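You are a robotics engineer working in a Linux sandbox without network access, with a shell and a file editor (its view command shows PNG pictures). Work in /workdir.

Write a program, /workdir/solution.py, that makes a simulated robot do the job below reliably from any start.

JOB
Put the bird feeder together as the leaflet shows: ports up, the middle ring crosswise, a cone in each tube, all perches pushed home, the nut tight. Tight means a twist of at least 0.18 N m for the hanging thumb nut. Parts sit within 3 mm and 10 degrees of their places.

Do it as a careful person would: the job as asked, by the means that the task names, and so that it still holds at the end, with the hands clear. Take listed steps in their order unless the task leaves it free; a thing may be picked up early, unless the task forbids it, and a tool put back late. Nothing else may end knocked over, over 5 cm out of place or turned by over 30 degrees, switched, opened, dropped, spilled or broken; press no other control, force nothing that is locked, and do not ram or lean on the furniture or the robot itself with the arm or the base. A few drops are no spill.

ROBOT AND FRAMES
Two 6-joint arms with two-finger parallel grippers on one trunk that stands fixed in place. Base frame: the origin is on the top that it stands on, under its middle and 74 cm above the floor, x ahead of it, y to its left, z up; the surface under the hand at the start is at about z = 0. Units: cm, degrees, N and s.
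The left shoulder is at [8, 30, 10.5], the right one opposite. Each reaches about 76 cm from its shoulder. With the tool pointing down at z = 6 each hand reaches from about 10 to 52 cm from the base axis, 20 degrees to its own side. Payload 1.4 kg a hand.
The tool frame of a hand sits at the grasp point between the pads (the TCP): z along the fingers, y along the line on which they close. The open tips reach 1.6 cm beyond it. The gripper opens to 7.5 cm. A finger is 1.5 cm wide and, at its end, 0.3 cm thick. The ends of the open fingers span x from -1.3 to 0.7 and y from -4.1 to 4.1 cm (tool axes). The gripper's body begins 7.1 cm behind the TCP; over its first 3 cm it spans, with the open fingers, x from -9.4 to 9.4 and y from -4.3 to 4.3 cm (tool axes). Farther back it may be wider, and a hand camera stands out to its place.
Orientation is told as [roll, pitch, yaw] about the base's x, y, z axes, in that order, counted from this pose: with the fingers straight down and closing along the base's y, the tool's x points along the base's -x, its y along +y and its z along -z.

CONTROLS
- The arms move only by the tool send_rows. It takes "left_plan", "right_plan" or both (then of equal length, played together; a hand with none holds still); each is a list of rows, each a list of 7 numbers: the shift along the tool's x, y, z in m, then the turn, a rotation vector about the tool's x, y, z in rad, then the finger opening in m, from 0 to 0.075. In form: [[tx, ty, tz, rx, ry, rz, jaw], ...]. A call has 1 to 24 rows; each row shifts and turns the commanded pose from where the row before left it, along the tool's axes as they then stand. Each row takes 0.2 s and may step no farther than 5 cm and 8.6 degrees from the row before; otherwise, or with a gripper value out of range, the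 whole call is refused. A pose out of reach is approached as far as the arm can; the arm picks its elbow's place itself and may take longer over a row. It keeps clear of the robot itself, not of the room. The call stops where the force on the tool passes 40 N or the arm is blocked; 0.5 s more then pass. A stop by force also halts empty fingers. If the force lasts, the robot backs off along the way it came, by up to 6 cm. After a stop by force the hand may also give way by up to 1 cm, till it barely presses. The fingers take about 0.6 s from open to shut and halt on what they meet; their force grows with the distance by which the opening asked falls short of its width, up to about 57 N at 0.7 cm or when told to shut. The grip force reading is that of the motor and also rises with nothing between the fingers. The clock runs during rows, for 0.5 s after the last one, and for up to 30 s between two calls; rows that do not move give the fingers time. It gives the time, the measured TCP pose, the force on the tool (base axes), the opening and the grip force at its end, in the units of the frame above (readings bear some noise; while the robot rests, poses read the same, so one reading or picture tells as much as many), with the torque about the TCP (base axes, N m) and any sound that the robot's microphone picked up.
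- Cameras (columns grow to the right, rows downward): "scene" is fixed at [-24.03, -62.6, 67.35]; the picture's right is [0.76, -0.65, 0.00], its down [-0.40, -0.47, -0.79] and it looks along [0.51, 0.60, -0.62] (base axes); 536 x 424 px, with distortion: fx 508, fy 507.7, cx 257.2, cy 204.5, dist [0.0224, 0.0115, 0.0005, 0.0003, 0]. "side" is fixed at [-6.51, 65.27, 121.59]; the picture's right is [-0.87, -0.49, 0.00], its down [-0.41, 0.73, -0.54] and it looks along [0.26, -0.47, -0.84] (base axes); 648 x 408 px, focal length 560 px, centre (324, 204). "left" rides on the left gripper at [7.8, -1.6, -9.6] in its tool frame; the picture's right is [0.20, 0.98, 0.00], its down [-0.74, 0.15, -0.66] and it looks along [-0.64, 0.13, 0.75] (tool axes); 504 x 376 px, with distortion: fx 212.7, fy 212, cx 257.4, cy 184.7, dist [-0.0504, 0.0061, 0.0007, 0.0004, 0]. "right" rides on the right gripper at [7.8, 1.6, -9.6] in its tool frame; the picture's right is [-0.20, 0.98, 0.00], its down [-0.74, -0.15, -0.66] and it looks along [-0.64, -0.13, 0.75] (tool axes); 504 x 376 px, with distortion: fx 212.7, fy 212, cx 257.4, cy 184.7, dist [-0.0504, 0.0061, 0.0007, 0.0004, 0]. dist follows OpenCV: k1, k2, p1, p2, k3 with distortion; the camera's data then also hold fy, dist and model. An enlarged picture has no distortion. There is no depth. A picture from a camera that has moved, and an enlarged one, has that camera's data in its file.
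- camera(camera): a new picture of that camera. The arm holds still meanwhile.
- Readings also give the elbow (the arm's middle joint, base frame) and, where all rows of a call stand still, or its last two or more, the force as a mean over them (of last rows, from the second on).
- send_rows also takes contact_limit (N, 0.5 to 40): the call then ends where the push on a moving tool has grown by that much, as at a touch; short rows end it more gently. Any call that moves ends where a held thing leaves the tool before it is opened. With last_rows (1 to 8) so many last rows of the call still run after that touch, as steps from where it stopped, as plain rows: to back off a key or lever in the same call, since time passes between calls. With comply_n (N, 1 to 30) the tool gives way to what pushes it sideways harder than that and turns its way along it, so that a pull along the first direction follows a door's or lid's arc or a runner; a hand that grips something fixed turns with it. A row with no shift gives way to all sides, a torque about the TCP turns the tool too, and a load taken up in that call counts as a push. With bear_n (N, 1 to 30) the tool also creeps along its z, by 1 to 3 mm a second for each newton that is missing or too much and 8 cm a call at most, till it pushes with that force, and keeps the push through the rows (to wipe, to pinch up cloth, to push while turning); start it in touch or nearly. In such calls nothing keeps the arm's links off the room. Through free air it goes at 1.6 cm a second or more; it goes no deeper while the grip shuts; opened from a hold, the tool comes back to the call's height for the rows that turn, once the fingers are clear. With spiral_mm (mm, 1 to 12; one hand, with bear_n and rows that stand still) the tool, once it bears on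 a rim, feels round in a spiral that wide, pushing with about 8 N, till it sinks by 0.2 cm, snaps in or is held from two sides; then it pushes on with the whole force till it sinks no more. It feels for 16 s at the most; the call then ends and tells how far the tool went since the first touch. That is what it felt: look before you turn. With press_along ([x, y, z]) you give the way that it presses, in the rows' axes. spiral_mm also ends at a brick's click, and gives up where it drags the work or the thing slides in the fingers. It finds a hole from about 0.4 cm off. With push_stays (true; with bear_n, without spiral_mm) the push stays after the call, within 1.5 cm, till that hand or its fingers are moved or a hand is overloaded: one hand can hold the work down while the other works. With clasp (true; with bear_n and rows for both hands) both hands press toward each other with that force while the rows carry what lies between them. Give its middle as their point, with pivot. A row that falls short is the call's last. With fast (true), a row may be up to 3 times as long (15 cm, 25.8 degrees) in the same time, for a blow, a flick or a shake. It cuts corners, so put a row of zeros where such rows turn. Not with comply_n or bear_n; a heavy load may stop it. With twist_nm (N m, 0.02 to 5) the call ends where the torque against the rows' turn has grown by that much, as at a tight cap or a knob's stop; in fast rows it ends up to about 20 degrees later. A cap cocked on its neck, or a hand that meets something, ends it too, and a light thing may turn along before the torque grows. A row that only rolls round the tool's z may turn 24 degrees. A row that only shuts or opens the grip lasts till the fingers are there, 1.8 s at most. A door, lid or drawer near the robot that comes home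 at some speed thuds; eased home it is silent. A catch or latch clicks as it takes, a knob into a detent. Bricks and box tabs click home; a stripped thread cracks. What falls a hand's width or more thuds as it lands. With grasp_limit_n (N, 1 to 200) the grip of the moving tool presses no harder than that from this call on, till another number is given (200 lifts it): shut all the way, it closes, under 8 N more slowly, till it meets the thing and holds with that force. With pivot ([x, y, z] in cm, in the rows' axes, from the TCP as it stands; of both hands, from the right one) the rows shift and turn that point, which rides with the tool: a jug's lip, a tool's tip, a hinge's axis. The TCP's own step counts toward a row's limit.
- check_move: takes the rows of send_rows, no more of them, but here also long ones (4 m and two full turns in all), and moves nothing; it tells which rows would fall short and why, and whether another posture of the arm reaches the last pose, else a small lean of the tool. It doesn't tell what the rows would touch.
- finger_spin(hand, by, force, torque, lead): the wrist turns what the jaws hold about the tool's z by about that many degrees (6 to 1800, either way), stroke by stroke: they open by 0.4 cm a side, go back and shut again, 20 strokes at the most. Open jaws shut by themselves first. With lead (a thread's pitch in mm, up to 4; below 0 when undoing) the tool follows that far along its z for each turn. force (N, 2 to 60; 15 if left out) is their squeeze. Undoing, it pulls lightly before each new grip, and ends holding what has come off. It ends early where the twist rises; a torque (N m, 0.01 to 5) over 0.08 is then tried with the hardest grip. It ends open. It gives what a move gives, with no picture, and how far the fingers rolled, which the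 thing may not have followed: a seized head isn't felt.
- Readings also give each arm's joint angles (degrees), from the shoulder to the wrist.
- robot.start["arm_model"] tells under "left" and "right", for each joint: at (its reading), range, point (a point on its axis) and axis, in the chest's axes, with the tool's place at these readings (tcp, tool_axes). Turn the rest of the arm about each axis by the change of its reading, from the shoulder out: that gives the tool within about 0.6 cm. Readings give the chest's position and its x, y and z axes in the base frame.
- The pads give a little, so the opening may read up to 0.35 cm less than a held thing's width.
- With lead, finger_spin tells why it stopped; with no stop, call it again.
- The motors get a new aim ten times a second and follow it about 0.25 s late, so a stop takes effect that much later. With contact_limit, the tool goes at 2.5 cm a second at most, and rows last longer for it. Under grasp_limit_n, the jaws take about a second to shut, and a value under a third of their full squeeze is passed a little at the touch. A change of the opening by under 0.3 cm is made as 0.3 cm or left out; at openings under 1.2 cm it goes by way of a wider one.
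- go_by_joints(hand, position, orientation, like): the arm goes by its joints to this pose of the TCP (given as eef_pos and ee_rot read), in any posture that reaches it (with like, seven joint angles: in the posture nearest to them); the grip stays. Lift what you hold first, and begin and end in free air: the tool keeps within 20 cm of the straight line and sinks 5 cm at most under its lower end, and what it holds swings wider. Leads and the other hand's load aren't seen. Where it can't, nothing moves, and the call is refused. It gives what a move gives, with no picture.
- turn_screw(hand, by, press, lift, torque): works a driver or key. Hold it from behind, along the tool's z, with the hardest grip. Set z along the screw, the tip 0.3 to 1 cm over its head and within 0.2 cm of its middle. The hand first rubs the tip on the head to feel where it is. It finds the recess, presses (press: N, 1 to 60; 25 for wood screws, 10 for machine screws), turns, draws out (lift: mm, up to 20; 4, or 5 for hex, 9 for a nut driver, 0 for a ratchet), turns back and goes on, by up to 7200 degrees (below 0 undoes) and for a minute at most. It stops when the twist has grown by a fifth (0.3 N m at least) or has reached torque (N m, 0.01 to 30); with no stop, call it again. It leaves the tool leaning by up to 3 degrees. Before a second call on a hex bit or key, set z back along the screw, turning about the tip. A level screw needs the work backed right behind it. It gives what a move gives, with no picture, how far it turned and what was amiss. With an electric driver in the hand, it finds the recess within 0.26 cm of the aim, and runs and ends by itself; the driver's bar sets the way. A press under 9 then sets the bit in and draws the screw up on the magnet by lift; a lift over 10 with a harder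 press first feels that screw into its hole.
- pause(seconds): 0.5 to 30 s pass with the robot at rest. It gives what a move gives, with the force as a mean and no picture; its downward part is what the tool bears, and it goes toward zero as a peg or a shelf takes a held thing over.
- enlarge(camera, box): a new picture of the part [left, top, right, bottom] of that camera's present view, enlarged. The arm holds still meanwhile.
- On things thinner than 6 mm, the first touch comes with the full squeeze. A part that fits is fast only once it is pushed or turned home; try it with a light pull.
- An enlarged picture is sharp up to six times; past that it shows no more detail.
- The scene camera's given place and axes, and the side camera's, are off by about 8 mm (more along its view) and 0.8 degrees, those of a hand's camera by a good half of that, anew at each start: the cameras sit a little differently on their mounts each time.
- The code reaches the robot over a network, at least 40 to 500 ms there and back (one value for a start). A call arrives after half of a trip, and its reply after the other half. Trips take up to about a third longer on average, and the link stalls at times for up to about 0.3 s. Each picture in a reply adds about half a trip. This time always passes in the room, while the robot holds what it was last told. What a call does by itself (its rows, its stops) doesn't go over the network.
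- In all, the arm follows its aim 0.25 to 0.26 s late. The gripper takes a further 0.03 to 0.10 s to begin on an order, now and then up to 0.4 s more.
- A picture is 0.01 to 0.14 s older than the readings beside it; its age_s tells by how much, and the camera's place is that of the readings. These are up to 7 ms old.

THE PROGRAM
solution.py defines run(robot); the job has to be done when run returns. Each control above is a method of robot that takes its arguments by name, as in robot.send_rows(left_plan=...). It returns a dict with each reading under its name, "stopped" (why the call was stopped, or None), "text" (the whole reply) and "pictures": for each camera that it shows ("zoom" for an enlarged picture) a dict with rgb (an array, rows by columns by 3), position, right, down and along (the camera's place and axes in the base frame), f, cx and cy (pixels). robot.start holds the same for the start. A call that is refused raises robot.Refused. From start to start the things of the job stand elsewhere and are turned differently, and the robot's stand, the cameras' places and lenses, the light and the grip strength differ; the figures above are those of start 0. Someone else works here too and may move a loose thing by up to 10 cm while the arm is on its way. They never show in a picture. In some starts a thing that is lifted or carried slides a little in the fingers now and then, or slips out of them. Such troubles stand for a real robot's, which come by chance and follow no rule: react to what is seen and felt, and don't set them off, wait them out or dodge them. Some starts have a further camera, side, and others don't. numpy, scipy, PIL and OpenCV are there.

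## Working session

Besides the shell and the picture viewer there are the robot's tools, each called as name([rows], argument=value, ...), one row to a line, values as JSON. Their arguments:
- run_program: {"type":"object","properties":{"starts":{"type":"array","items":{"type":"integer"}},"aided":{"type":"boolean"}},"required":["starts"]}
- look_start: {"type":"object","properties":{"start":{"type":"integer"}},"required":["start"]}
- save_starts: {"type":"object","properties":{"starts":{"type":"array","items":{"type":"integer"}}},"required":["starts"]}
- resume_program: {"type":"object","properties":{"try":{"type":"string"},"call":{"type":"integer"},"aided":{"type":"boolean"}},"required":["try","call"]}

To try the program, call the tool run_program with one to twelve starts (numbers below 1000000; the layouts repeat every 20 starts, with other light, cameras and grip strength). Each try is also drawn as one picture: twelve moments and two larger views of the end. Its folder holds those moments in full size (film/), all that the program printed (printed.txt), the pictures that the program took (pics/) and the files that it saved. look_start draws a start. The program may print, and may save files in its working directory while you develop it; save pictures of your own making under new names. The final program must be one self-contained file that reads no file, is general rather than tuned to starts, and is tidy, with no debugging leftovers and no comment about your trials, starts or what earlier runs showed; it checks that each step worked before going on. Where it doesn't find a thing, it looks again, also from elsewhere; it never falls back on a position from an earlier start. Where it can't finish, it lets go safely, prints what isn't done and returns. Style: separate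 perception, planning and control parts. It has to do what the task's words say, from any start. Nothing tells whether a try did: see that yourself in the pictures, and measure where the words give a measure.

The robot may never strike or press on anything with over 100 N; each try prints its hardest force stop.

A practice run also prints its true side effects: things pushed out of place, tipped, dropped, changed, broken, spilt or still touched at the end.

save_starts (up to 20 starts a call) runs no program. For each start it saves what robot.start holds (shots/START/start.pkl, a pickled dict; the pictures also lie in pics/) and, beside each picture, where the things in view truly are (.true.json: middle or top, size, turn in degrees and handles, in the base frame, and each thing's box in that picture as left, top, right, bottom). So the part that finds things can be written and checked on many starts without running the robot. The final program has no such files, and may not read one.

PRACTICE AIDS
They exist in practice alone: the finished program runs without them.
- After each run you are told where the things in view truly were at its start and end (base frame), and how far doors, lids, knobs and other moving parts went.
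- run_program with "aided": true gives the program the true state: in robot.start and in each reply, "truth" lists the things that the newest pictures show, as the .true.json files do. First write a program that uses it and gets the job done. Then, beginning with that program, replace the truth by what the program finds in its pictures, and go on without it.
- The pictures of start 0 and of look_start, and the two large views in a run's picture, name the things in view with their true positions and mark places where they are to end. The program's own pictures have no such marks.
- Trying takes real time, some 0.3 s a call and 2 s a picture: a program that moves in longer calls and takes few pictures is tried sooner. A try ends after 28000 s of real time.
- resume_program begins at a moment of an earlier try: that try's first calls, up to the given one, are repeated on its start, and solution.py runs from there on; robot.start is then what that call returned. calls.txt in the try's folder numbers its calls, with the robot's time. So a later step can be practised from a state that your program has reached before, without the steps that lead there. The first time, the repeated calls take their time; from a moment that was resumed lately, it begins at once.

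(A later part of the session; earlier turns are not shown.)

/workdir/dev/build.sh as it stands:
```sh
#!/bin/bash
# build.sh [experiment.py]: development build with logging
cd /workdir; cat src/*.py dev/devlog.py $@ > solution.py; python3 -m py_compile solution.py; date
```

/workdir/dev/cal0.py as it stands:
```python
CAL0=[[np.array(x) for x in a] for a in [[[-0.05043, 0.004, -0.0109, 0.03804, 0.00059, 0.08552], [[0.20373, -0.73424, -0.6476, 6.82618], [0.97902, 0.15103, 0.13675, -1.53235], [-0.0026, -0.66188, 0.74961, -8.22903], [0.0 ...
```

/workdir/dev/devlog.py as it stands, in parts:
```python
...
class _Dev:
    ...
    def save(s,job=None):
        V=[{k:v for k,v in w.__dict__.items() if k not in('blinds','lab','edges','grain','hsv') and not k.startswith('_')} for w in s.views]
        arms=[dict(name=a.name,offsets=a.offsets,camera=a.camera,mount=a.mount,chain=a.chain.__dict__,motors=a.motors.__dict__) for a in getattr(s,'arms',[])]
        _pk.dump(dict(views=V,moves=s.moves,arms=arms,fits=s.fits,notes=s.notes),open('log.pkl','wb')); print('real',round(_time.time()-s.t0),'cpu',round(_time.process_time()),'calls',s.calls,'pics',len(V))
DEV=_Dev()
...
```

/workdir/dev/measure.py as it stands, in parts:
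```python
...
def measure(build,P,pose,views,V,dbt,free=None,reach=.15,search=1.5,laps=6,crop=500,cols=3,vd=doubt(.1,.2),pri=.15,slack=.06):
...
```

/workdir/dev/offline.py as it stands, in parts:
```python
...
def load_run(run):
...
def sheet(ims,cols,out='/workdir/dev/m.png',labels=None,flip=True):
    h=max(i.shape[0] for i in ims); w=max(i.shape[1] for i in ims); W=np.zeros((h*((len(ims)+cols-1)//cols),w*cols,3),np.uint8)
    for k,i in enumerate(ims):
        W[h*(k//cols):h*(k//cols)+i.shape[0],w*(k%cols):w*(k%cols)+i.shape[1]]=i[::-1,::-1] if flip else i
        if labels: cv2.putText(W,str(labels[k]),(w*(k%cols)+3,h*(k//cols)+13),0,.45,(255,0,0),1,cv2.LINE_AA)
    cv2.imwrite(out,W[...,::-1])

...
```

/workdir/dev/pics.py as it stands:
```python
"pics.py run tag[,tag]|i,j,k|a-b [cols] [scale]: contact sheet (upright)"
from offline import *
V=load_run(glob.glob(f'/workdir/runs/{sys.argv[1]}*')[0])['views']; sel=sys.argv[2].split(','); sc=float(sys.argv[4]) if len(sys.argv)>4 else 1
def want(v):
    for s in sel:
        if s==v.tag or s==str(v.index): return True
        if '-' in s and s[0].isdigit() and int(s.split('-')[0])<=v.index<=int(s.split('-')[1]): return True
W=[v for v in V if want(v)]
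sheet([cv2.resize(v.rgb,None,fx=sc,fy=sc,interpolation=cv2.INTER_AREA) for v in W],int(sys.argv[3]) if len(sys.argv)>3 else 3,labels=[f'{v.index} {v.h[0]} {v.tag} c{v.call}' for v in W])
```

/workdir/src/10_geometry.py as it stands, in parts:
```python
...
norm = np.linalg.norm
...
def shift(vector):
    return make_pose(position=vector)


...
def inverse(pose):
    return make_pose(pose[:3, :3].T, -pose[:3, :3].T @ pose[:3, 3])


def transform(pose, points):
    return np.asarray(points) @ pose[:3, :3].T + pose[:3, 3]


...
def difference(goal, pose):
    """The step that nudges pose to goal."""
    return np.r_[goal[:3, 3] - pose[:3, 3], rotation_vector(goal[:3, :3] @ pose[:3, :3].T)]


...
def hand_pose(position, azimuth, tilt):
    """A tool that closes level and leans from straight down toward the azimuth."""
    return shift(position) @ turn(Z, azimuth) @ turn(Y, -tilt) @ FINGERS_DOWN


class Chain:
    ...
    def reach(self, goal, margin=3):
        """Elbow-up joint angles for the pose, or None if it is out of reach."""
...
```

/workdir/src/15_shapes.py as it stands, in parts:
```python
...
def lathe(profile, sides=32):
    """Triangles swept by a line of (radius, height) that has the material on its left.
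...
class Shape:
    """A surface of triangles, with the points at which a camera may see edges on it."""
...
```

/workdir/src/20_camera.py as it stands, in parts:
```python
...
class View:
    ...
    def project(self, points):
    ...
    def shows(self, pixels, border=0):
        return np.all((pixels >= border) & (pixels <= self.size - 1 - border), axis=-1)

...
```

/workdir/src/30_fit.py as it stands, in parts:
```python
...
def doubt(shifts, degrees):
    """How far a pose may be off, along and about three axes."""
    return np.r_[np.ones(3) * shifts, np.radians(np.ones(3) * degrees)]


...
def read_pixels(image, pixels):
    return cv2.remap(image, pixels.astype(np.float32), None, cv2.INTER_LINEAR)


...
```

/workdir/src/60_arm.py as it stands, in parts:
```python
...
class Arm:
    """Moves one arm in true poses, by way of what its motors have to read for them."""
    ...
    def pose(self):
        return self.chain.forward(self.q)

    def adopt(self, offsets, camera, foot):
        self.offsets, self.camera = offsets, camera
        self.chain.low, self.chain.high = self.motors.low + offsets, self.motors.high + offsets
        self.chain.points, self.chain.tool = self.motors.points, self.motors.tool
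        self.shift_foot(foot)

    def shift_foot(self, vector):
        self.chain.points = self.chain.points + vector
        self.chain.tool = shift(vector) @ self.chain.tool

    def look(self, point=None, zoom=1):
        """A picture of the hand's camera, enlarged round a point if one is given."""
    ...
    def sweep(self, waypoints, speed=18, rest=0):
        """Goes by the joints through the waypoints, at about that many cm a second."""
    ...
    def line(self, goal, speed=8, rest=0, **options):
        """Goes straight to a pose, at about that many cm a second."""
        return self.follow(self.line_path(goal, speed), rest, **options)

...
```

View /workdir/dev/m.png

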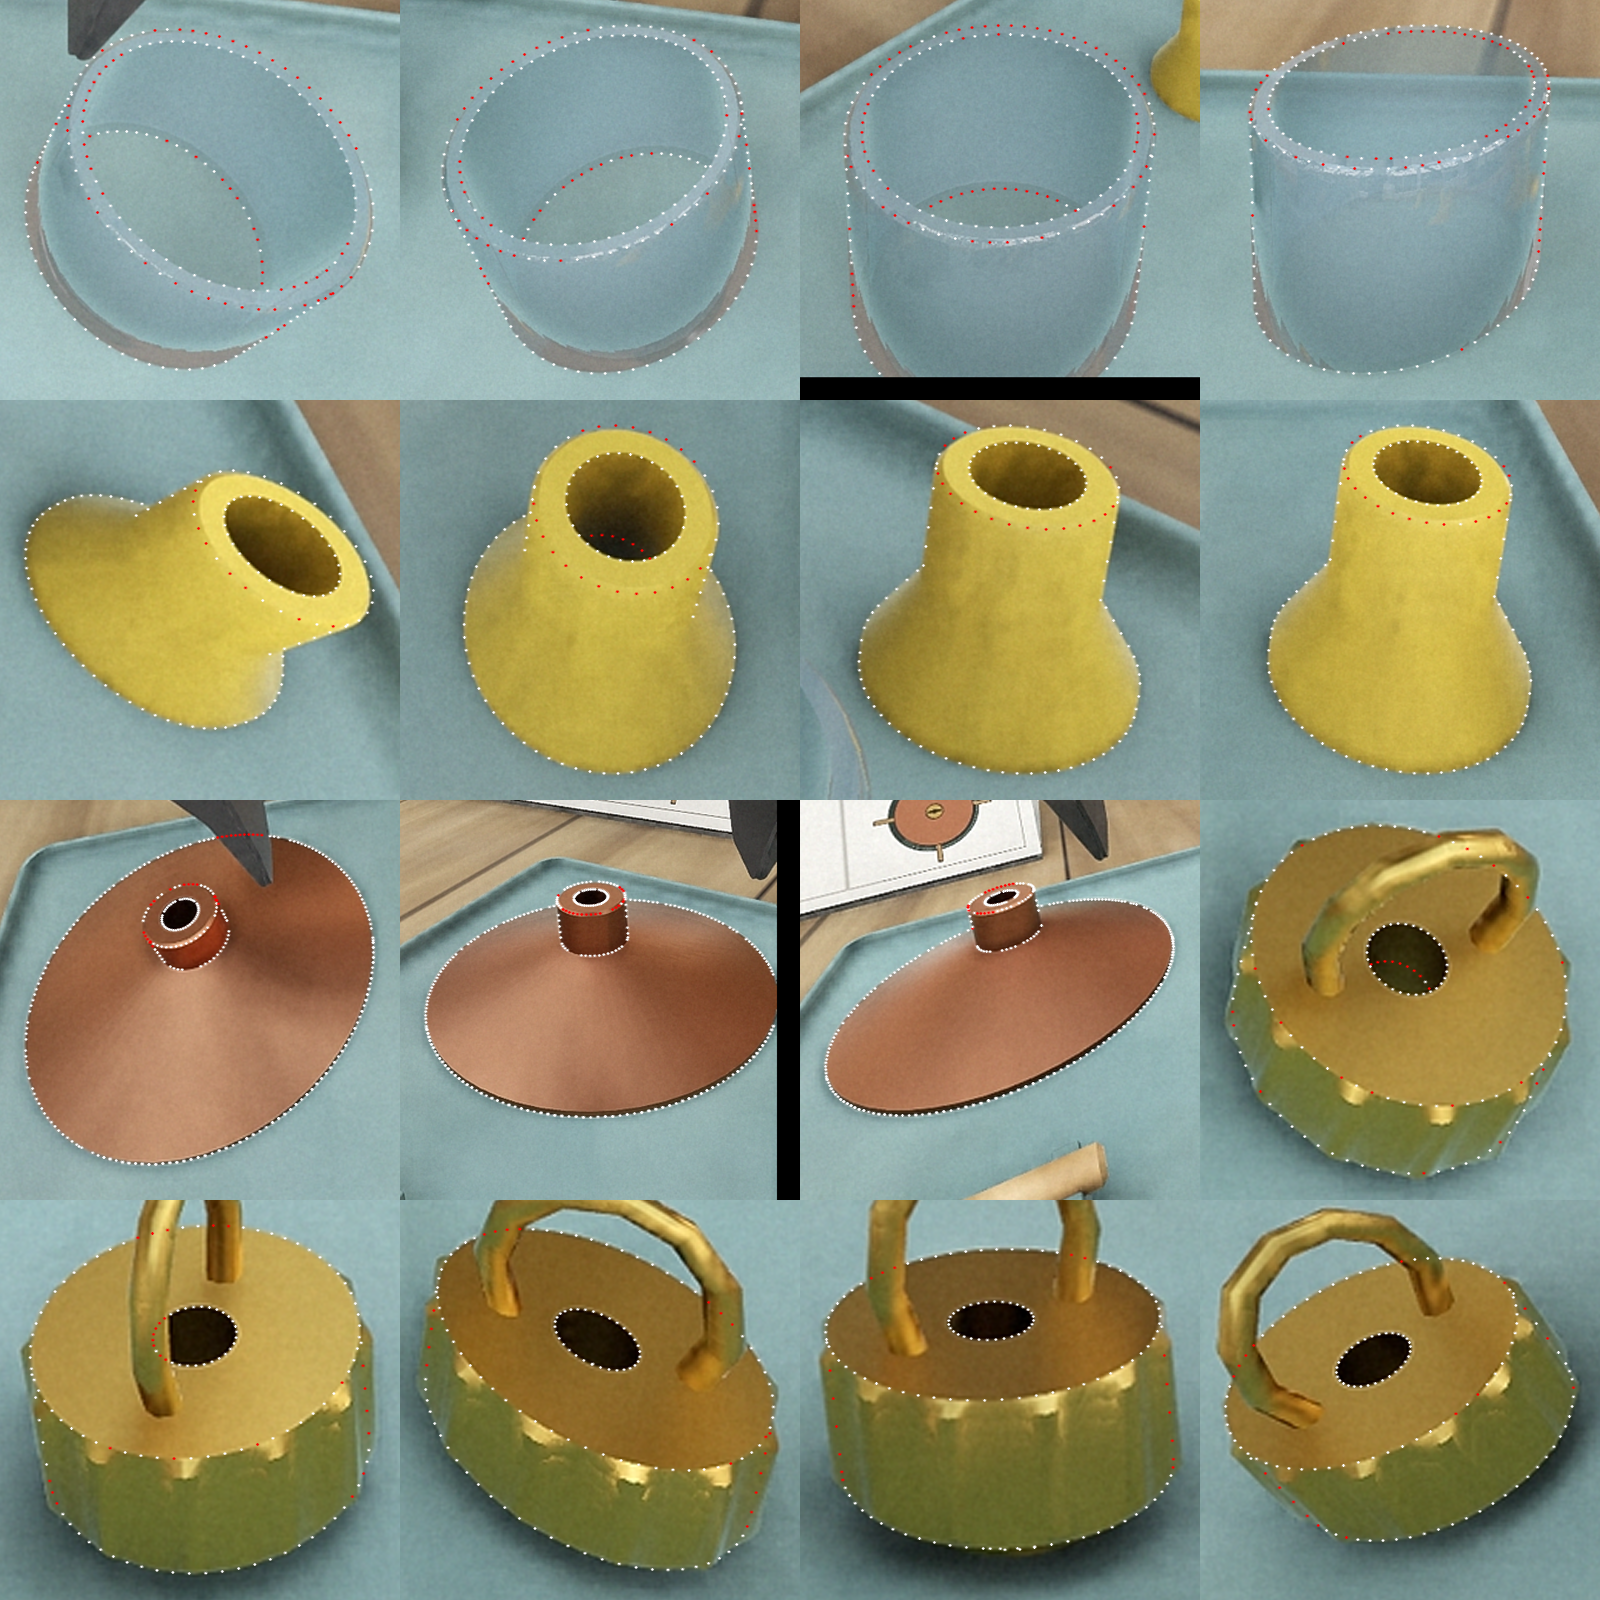

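```bash
cd /workdir/dev; cat > m_base.py <<'EOF'
from measure import *
V=load_run('/workdir/runs/008_start0')['views']
def base(R0,R,H,ri,rf,zf,rb,zb,rs,zs,w,z1,z2,r,zt,rt,zc):
    return Shape(lathe([(0,0),(R0,0),(R,H),(ri,H),(rf,zf),(rb,zf),(rb,zb),(rs,zb),(rs,zs),(0,zs)],48),lathe([(w,zs),(w,z1),(r*.7,z2)],4),lathe([(r,z1),(r,zc),(rt,zt),(0,zt)],16),spacing=.15)
P=dict(R0=6.5,R=7.1,H=1.6,ri=6.85,rf=6.4,zf=.5,rb=2.85,zb=2,rs=2.5,zs=2.6,w=.4,z1=21.2,z2=22,r=.29,zt=24.7,rt=.17,zc=24.55)
measure(base,P,shift([29.7,-1.5,-.5]),[V[i] for i in (23,25,27,28,50,52,54,55,26,53,29,60)],V,doubt(1,[.3,.3,2]),search=2,reach=.4,laps=10,slack=.12,pri=.3,crop=400,cols=4)
EOF
python3 m_base.py
cat > e7.py <<'EOF'
def run(robot):
    L,R=Arm(robot,'left'),Arm(robot,'right'); L.partner,R.partner=R,L; DEV.arms=[L,R]
    L.adopt(*CAL0[0]); R.adopt(*CAL0[1]); L.shift_foot(.6*Z); R.shift_foot(.6*Z)
    def go(A,p,az,tilt):
        q=A.chain.reach(hand_pose(p,az,tilt))
        if q is None: print('unreachable',A.name,p,az,tilt); return False
        A.sweep([q],rest=2); return True
    def shot(A,tag,P,size):
        DEV.tag=tag; P=np.array(P,float); loc=transform(inverse(A.pose@A.camera),P)
        A.look(P,np.clip(376/(212*size*norm(loc)/loc[2]**2),1.3,6))
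    right={'washer':([24,-43,.8],8),'perch':([20.2,-38.8,2],9)}
    for p,az,tilt in (([25,-42,9],-50,0),([21,-42,9],-90,25),([24,-38,10],-10,20)):
        if go(R,p,az,tilt):
            DEV.tag='wide'; w=R.look()
            for t,(P,s) in right.items():
                if w.shows(w.project(np.array(P)),20): shot(R,t,P,s)
    go(R,[24,-24,12],40,10)
    go(R,[17,-6,8],90,45)
    go(L,[26,20,14],-20,10)
    for az,tilt in ((0,0),(-45,0),(-90,0),(-90,45),(-20,45)):
        if go(L,[15 if tilt==0 else 19,10,5 if tilt==0 else 7],az,tilt):
            shot(R,'hand',transform(L.pose,[-3,0,-7]),24); shot(R,'hand',transform(L.pose,[-2,0,-3]),12);  shot(R,'hand',transform(L.pose,[0,0,0]),8)
    go(L,[17,10,7],-80,62)
    for k in range(2):
        DEV.tag='touch'; print(L.line(hand_pose([17,10,1.5],-80,62),speed=2,contact_limit=8),L.pose[:3,3],(L.pose@L.mount)[:3,3],(L.pose@L.camera)[:3,3],L.force)
        shot(R,'touch',(L.pose@L.mount)[:3,3],10); L.look()
        L.line(hand_pose([17,10,6],-80,62))
    DEV.tag='small'
    T=hand_pose([20,10,20],-60,50); L.line(T,rest=3)
    for k in range(16):
        T=shift([[.05,0,0],[0,.05,0],[0,0,-.2],[0,0,-.2]][k//4])@T; L.line(T,rest=2); print('small',k,difference(L.pose,T)*[1,1,1,57,57,57],np.degrees(L.q-L.q_aim))
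    DEV.save()
EOF
./build.sh dev/cal0.py dev/e7.py
```

```text
R0=5.959(0.023) R=7.079(0.016) H=2.426(0.029) ri=6.773(0.015) rf=6.272(0.014) zf=1.229(0.029) rb=2.836(0.007) zb=2.817(0.029) rs=2.508(0.006) zs=3.283(0.029) w=0.380(0.001) z1=21.748(0.063) z2=22.538(0.062) r=0.289(0.003) zt=25.538(0.057) rt=0.184(0.009) zc=25.395(0.060)
pos [31.28 -1.59 -1.14] rot [-0.1   0.9   1.15] support 0.62
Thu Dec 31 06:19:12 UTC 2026
```

View /workdir/dev/m.png

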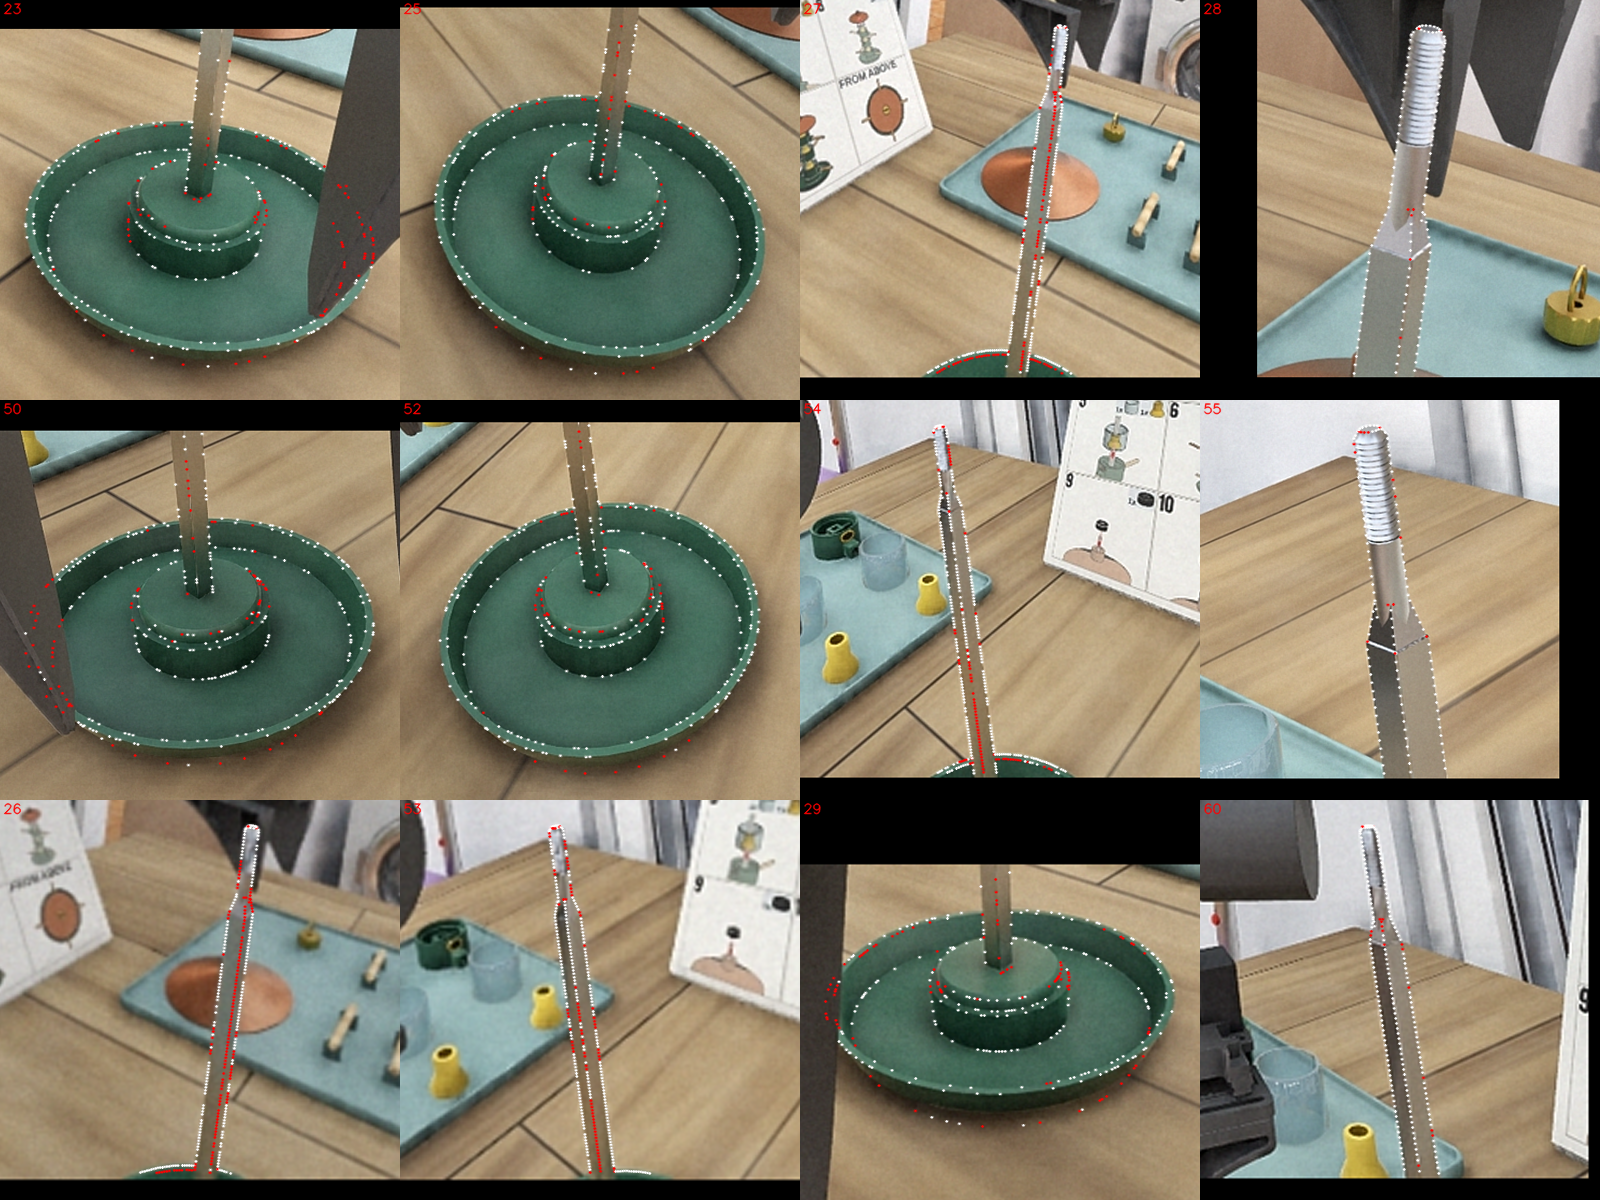

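run_program(starts=[0], aided=true)

```text
start 0: the program ran to its end; ended at 67 s after 61 calls; force stops 0; side effects: none; picture: runs/009_start0/film.png
truly, at the start (base frame, cm): bird feeder base middle [31.0, -3.0, 12.4], turned -90.0 degrees; port ring middle [44.1, 35.0, 1.9], turned -90.0 degrees; yellow seed cone middle [44.1, 17.4, 1.7], turned -90.0 degrees; clear seed tube middle [44.1, 24.8, 2.3], turned -90.0 degrees; wooden perch middle [30.4, -27.3, 2.0], turned -90.0 degrees; wooden perch middle [30.4, -39.7, 2.0], turned -90.0 degrees; port ring middle [34.1, 35.0, 1.9], turned -90.0 degrees; yellow seed cone middle [34.1, 17.4, 1.7], turned -90.0 degrees; clear seed tube middle [34.1, 24.8, 2.3], turned -90.0 degrees; wooden perch middle [25.4, -27.3, 2.0], turned -90.0 degrees; wooden perch middle [25.4, -39.7, 2.0], turned -90.0 degrees; port ring middle [24.1, 35.0, 1.9], turned -90.0 degrees; yellow seed cone middle [24.1, 17.4, 1.7], turned -90.0 degrees; clear seed tube middle [24.1, 24.8, 2.3], turned -90.0 degrees; wooden perch middle [20.4, -27.3, 2.0], turned -90.0 degrees; wooden perch middle [20.4, -39.7, 2.0], turned -90.0 degrees
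truly, at the end (base frame, cm): bird feeder base middle [31.0, -3.0, 12.4], turned -90.0 degrees; port ring middle [44.1, 35.0, 1.9], turned -90.0 degrees; yellow seed cone middle [44.1, 17.4, 1.7], turned -90.0 degrees; clear seed tube middle [44.1, 24.8, 2.3], turned -90.0 degrees; wooden perch middle [30.4, -27.3, 2.0], turned -90.0 degrees; wooden perch middle [30.4, -39.7, 2.0], turned -90.0 degrees; port ring middle [34.1, 35.0, 1.9], turned -90.0 degrees; yellow seed cone middle [34.1, 17.4, 1.7], turned -90.0 degrees; clear seed tube middle [34.1, 24.8, 2.3], turned -90.0 degrees; wooden perch middle [25.4, -27.3, 2.0], turned -90.0 degrees; wooden perch middle [25.4, -39.7, 2.0], turned -90.0 degrees; port ring middle [24.1, 35.0, 1.9], turned -90.0 degrees; yellow seed cone middle [24.1, 17.4, 1.7], turned -90.0 degrees; clear seed tube middle [24.1, 24.8, 2.3], turned -90.0 degrees; wooden perch middle [20.4, -27.3, 2.0], turned -90.0 degrees; wooden perch middle [20.4, -39.7, 2.0], turned -90.0 degrees
   [36] left left hand out of reach, approached as far as the arm can: row 8 (row 8: the arm would meet the robot's body; short by 0.2 cm and 5.0 degrees)
   [37] left left hand out of reach, approached as far as the arm can: row 1 (row 1: the arm would meet the robot's body; short by 0.3 cm and 0.0 degrees)
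None [17.53 10.59  5.55] [ 8.81 19.37  7.1 ] [ 9.88 18.09  6.91] [ 0.3 -2.   1.6]
None [17.38 10.55  5.65] [ 8.76 19.44  7.17] [ 9.81 18.15  6.99] [ 2.5 -1.2  1.6]
small 0 [ 5.52 -0.83  2.56 12.2  14.71 25.71] [ -3.54  27.59 -30.64  21.98  11.92  19.1 ]
small 1 [ 5.56 -0.82  2.62 12.17 14.73 25.9 ] [ -3.53  27.68 -30.88  22.13  12.06  19.25]
small 2 [ 5.54 -0.77  2.61 12.16 14.74 26.  ] [ -3.5   27.57 -30.8   22.15  12.16  19.32]
small 3 [ 5.59 -0.73  2.6  12.14 14.77 26.2 ] [ -3.54  27.58 -30.82  22.14  12.28  19.44]
small 4 [ 5.7  -0.7   2.61 12.12 14.78 26.3 ] [ -3.72  27.69 -30.88  22.07  12.27  19.35]
small 5 [ 5.69 -0.74  2.61 12.12 14.79 26.3 ] [ -3.61  27.76 -30.9   22.01  12.35  19.41]
small 6 [ 5.65 -0.77  2.63 12.13 14.78 26.2 ] [ -3.47  27.77 -30.91  22.    12.4   19.42]
small 7 [ 5.66 -0.72  2.68 12.13 14.78 26.2 ] [ -3.52  27.74 -30.97  22.06  12.39  19.36]
small 8 [ 5.47 -0.7   2.69 12.43 14.89 26.07] [ -3.24  27.71 -31.    22.43  12.5   19.46]
small 9 [ 5.45 -0.53  2.77 12.54 14.91 26.23] [ -3.4   27.58 -31.06  22.74  12.55  19.42]
small 10 [ 5.41 -0.47  2.71 12.69 15.04 26.24] [ -3.46  27.57 -30.91  22.79  12.48  19.39]
small 11 [ 5.29 -0.45  2.68 12.63 14.96 26.14] [ -3.28  27.24 -30.49  22.6   12.54  19.45]
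small 12 [ 5.21 -0.53  2.69 12.66 14.93 25.94] [ -3.06  27.25 -30.45  22.56  12.55  19.47]
small 13 [ 5.18 -0.39  2.64 12.64 14.95 26.04] [ -3.23  26.94 -30.03  22.44  12.52  19.41]
small 14 [ 5.06 -0.37  2.59 12.65 14.94 26.04] [ -3.04  26.7  -29.67  22.34  12.62  19.57]
small 15 [ 5.04 -0.35  2.62 12.66 14.93 25.94] [ -3.05  26.64 -29.64  22.35  12.56  19.47]
real 60 cpu 1 calls 61 pics 28
```

```bash
cd /workdir/dev; python3 pics.py 009 washer,perch,hand 4 0.8
```

```text
(no output)
```

View /workdir/dev/m.png

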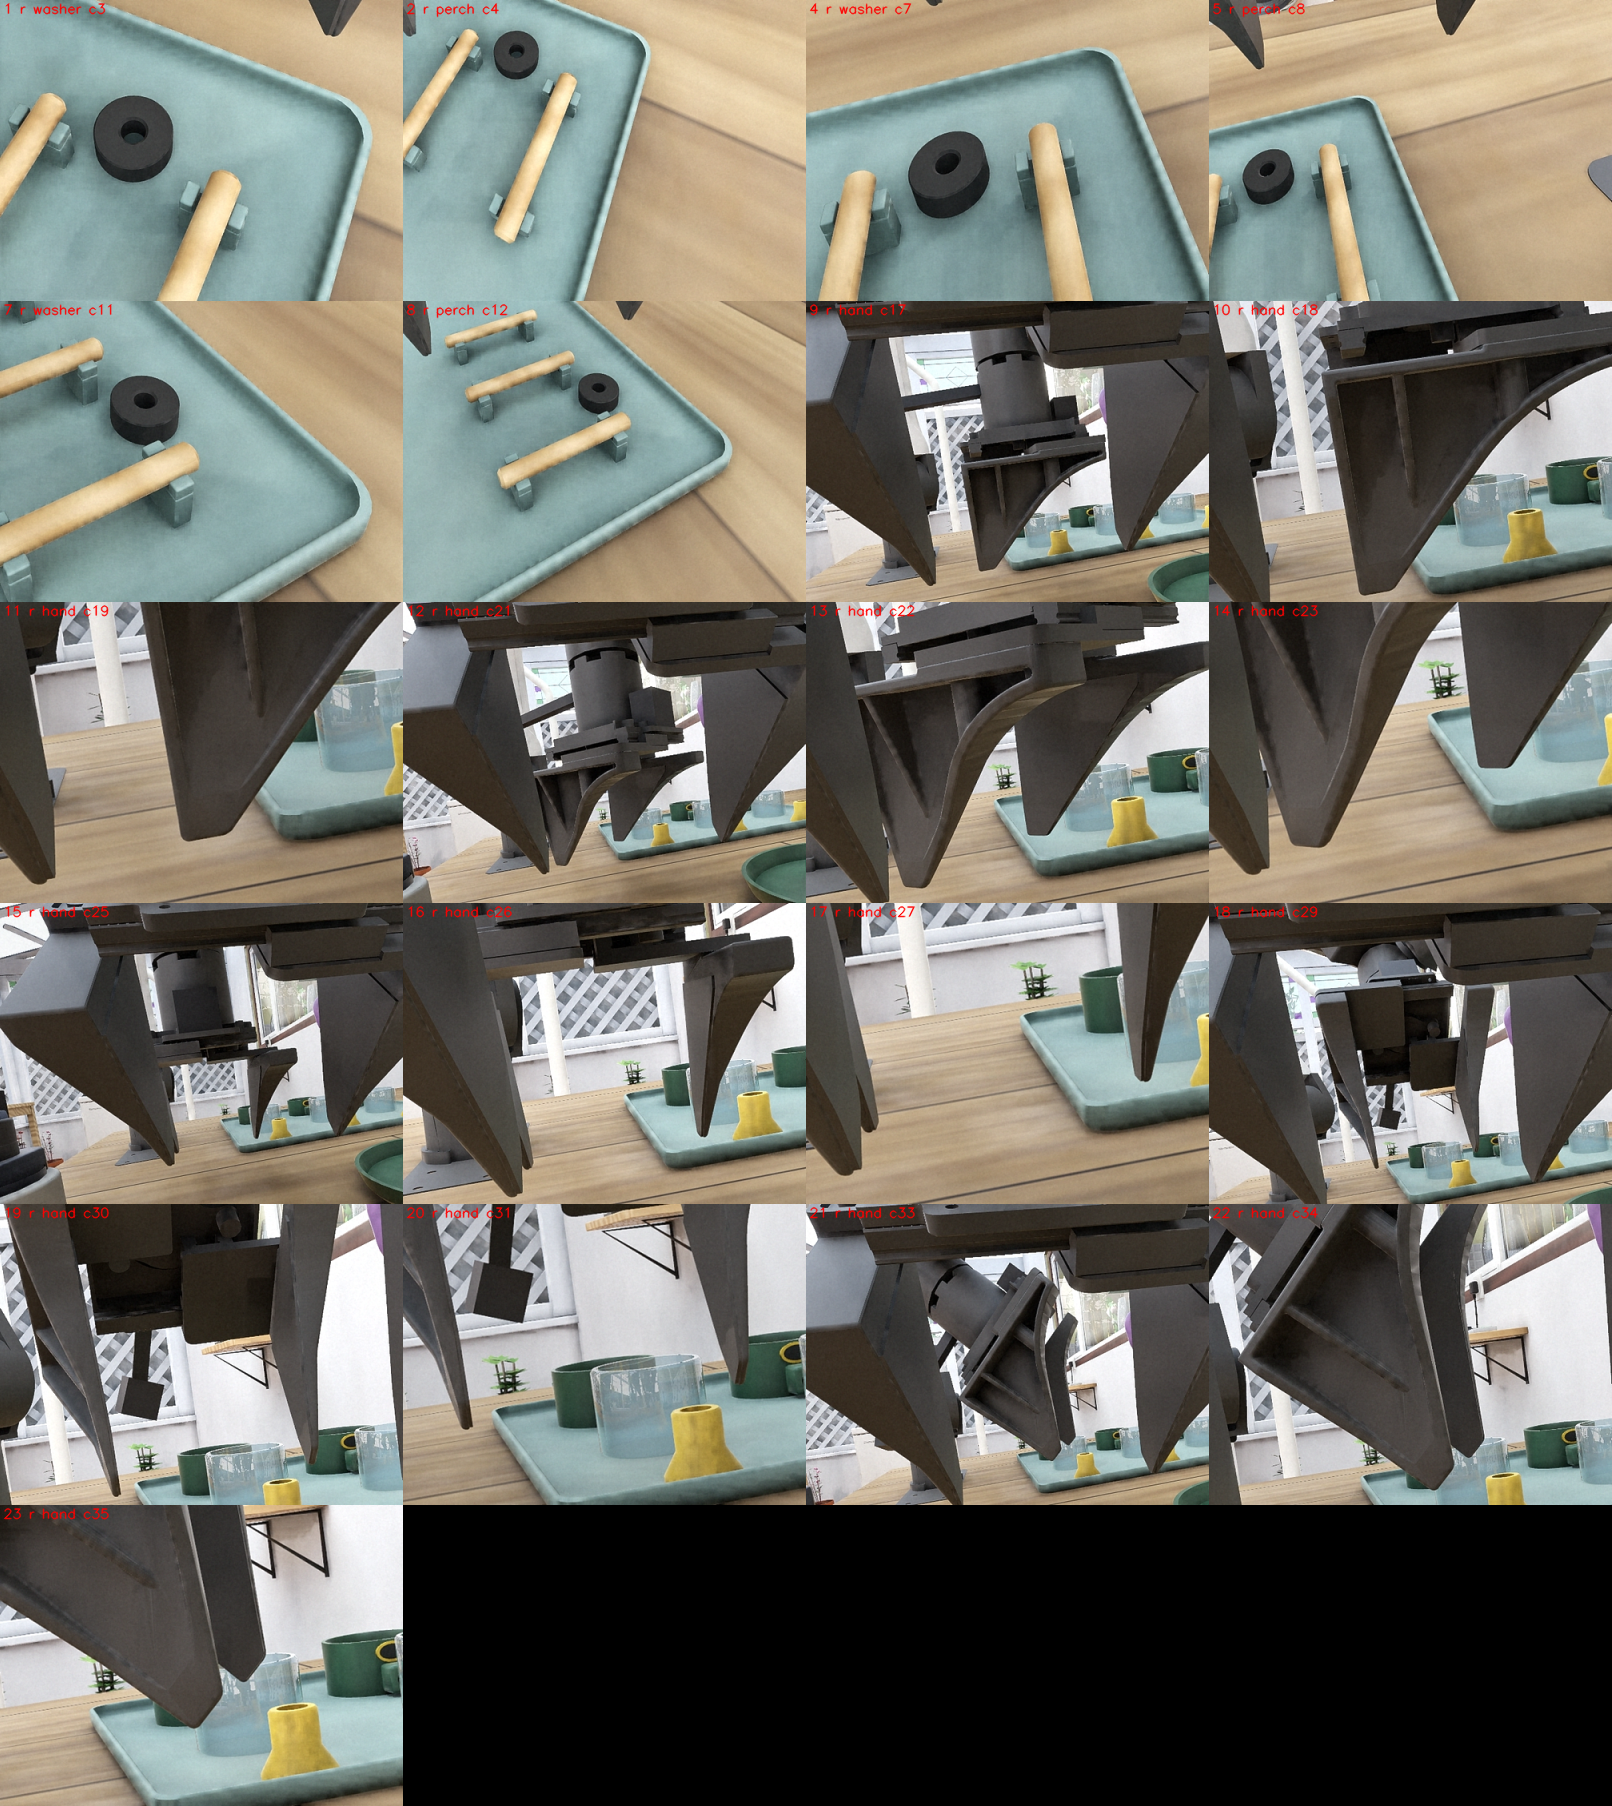

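```bash
cd /workdir/dev; cat >> offline.py <<'EOF'
def rectify(v,T,a,b,ra,rb,o=np.zeros(3),s=50):
    A,B=np.meshgrid(np.arange(ra[0],ra[1],1/s),np.arange(rb[0],rb[1],1/s))
    im=read_pixels(v.rgb,v.project(transform(T,o+A[...,None]*a+B[...,None]*b))); im=np.uint8(255*(im/255.)**.6)
    for k in range(int(np.ceil(ra[0])),int(ra[1])+1):
        for m in range(int(np.ceil(rb[0])),int(rb[1])+1): cv2.circle(im,(int((k-ra[0])*s),int((m-rb[0])*s)),1,(255,0,0) if k and m else (0,255,0),-1)
        cv2.putText(im,str(k),(int((k-ra[0])*s),10),0,.35,(255,0,0),1)
    for m in range(int(np.ceil(rb[0])),int(rb[1])+1): cv2.putText(im,str(m),(0,int((m-rb[0])*s)),0,.35,(255,0,0),1)
    return im
EOF
cat > t5.py <<'EOF'
from offline import *
V=load_run('/workdir/runs/009_start0')['views']; W=load_run('/workdir/runs/008_start0')['views']
ims=[rectify(V[10],V[10].other[0],X,Z,(-10,2),(-9,3),-3.75*Y,45),rectify(V[22],V[22].other[0],X,Z,(-10,2),(-9,3),3.75*Y,45),rectify(V[9],V[9].other[0],X,Z,(-14,10),(-21,3),0*Y,22.5),
rectify(V[13],V[13].other[0],X,Z,(-10,2),(-9,3),3.75*Y,45),rectify(V[18],V[18].other[0],X,Y,(-12,3),(-7.5,7.5),-7*Z,36),rectify(V[21],V[21].other[0],X,Z,(-14,10),(-21,3),0*Y,22.5),
rectify(V[15],V[15].other[0],Y,Z,(-9,9),(-15,3),-8*X,30),rectify(V[0],V[0].tool,Y,Z,(-7.5,7.5),(-12,3),.7*X,36),rectify(W[0],W[0].tool,Y,Z,(-7.5,7.5),(-12,3),.7*X,36)]
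sheet(ims,3,flip=False)
EOF
python3 t5.py
```

```text
(no output)
```

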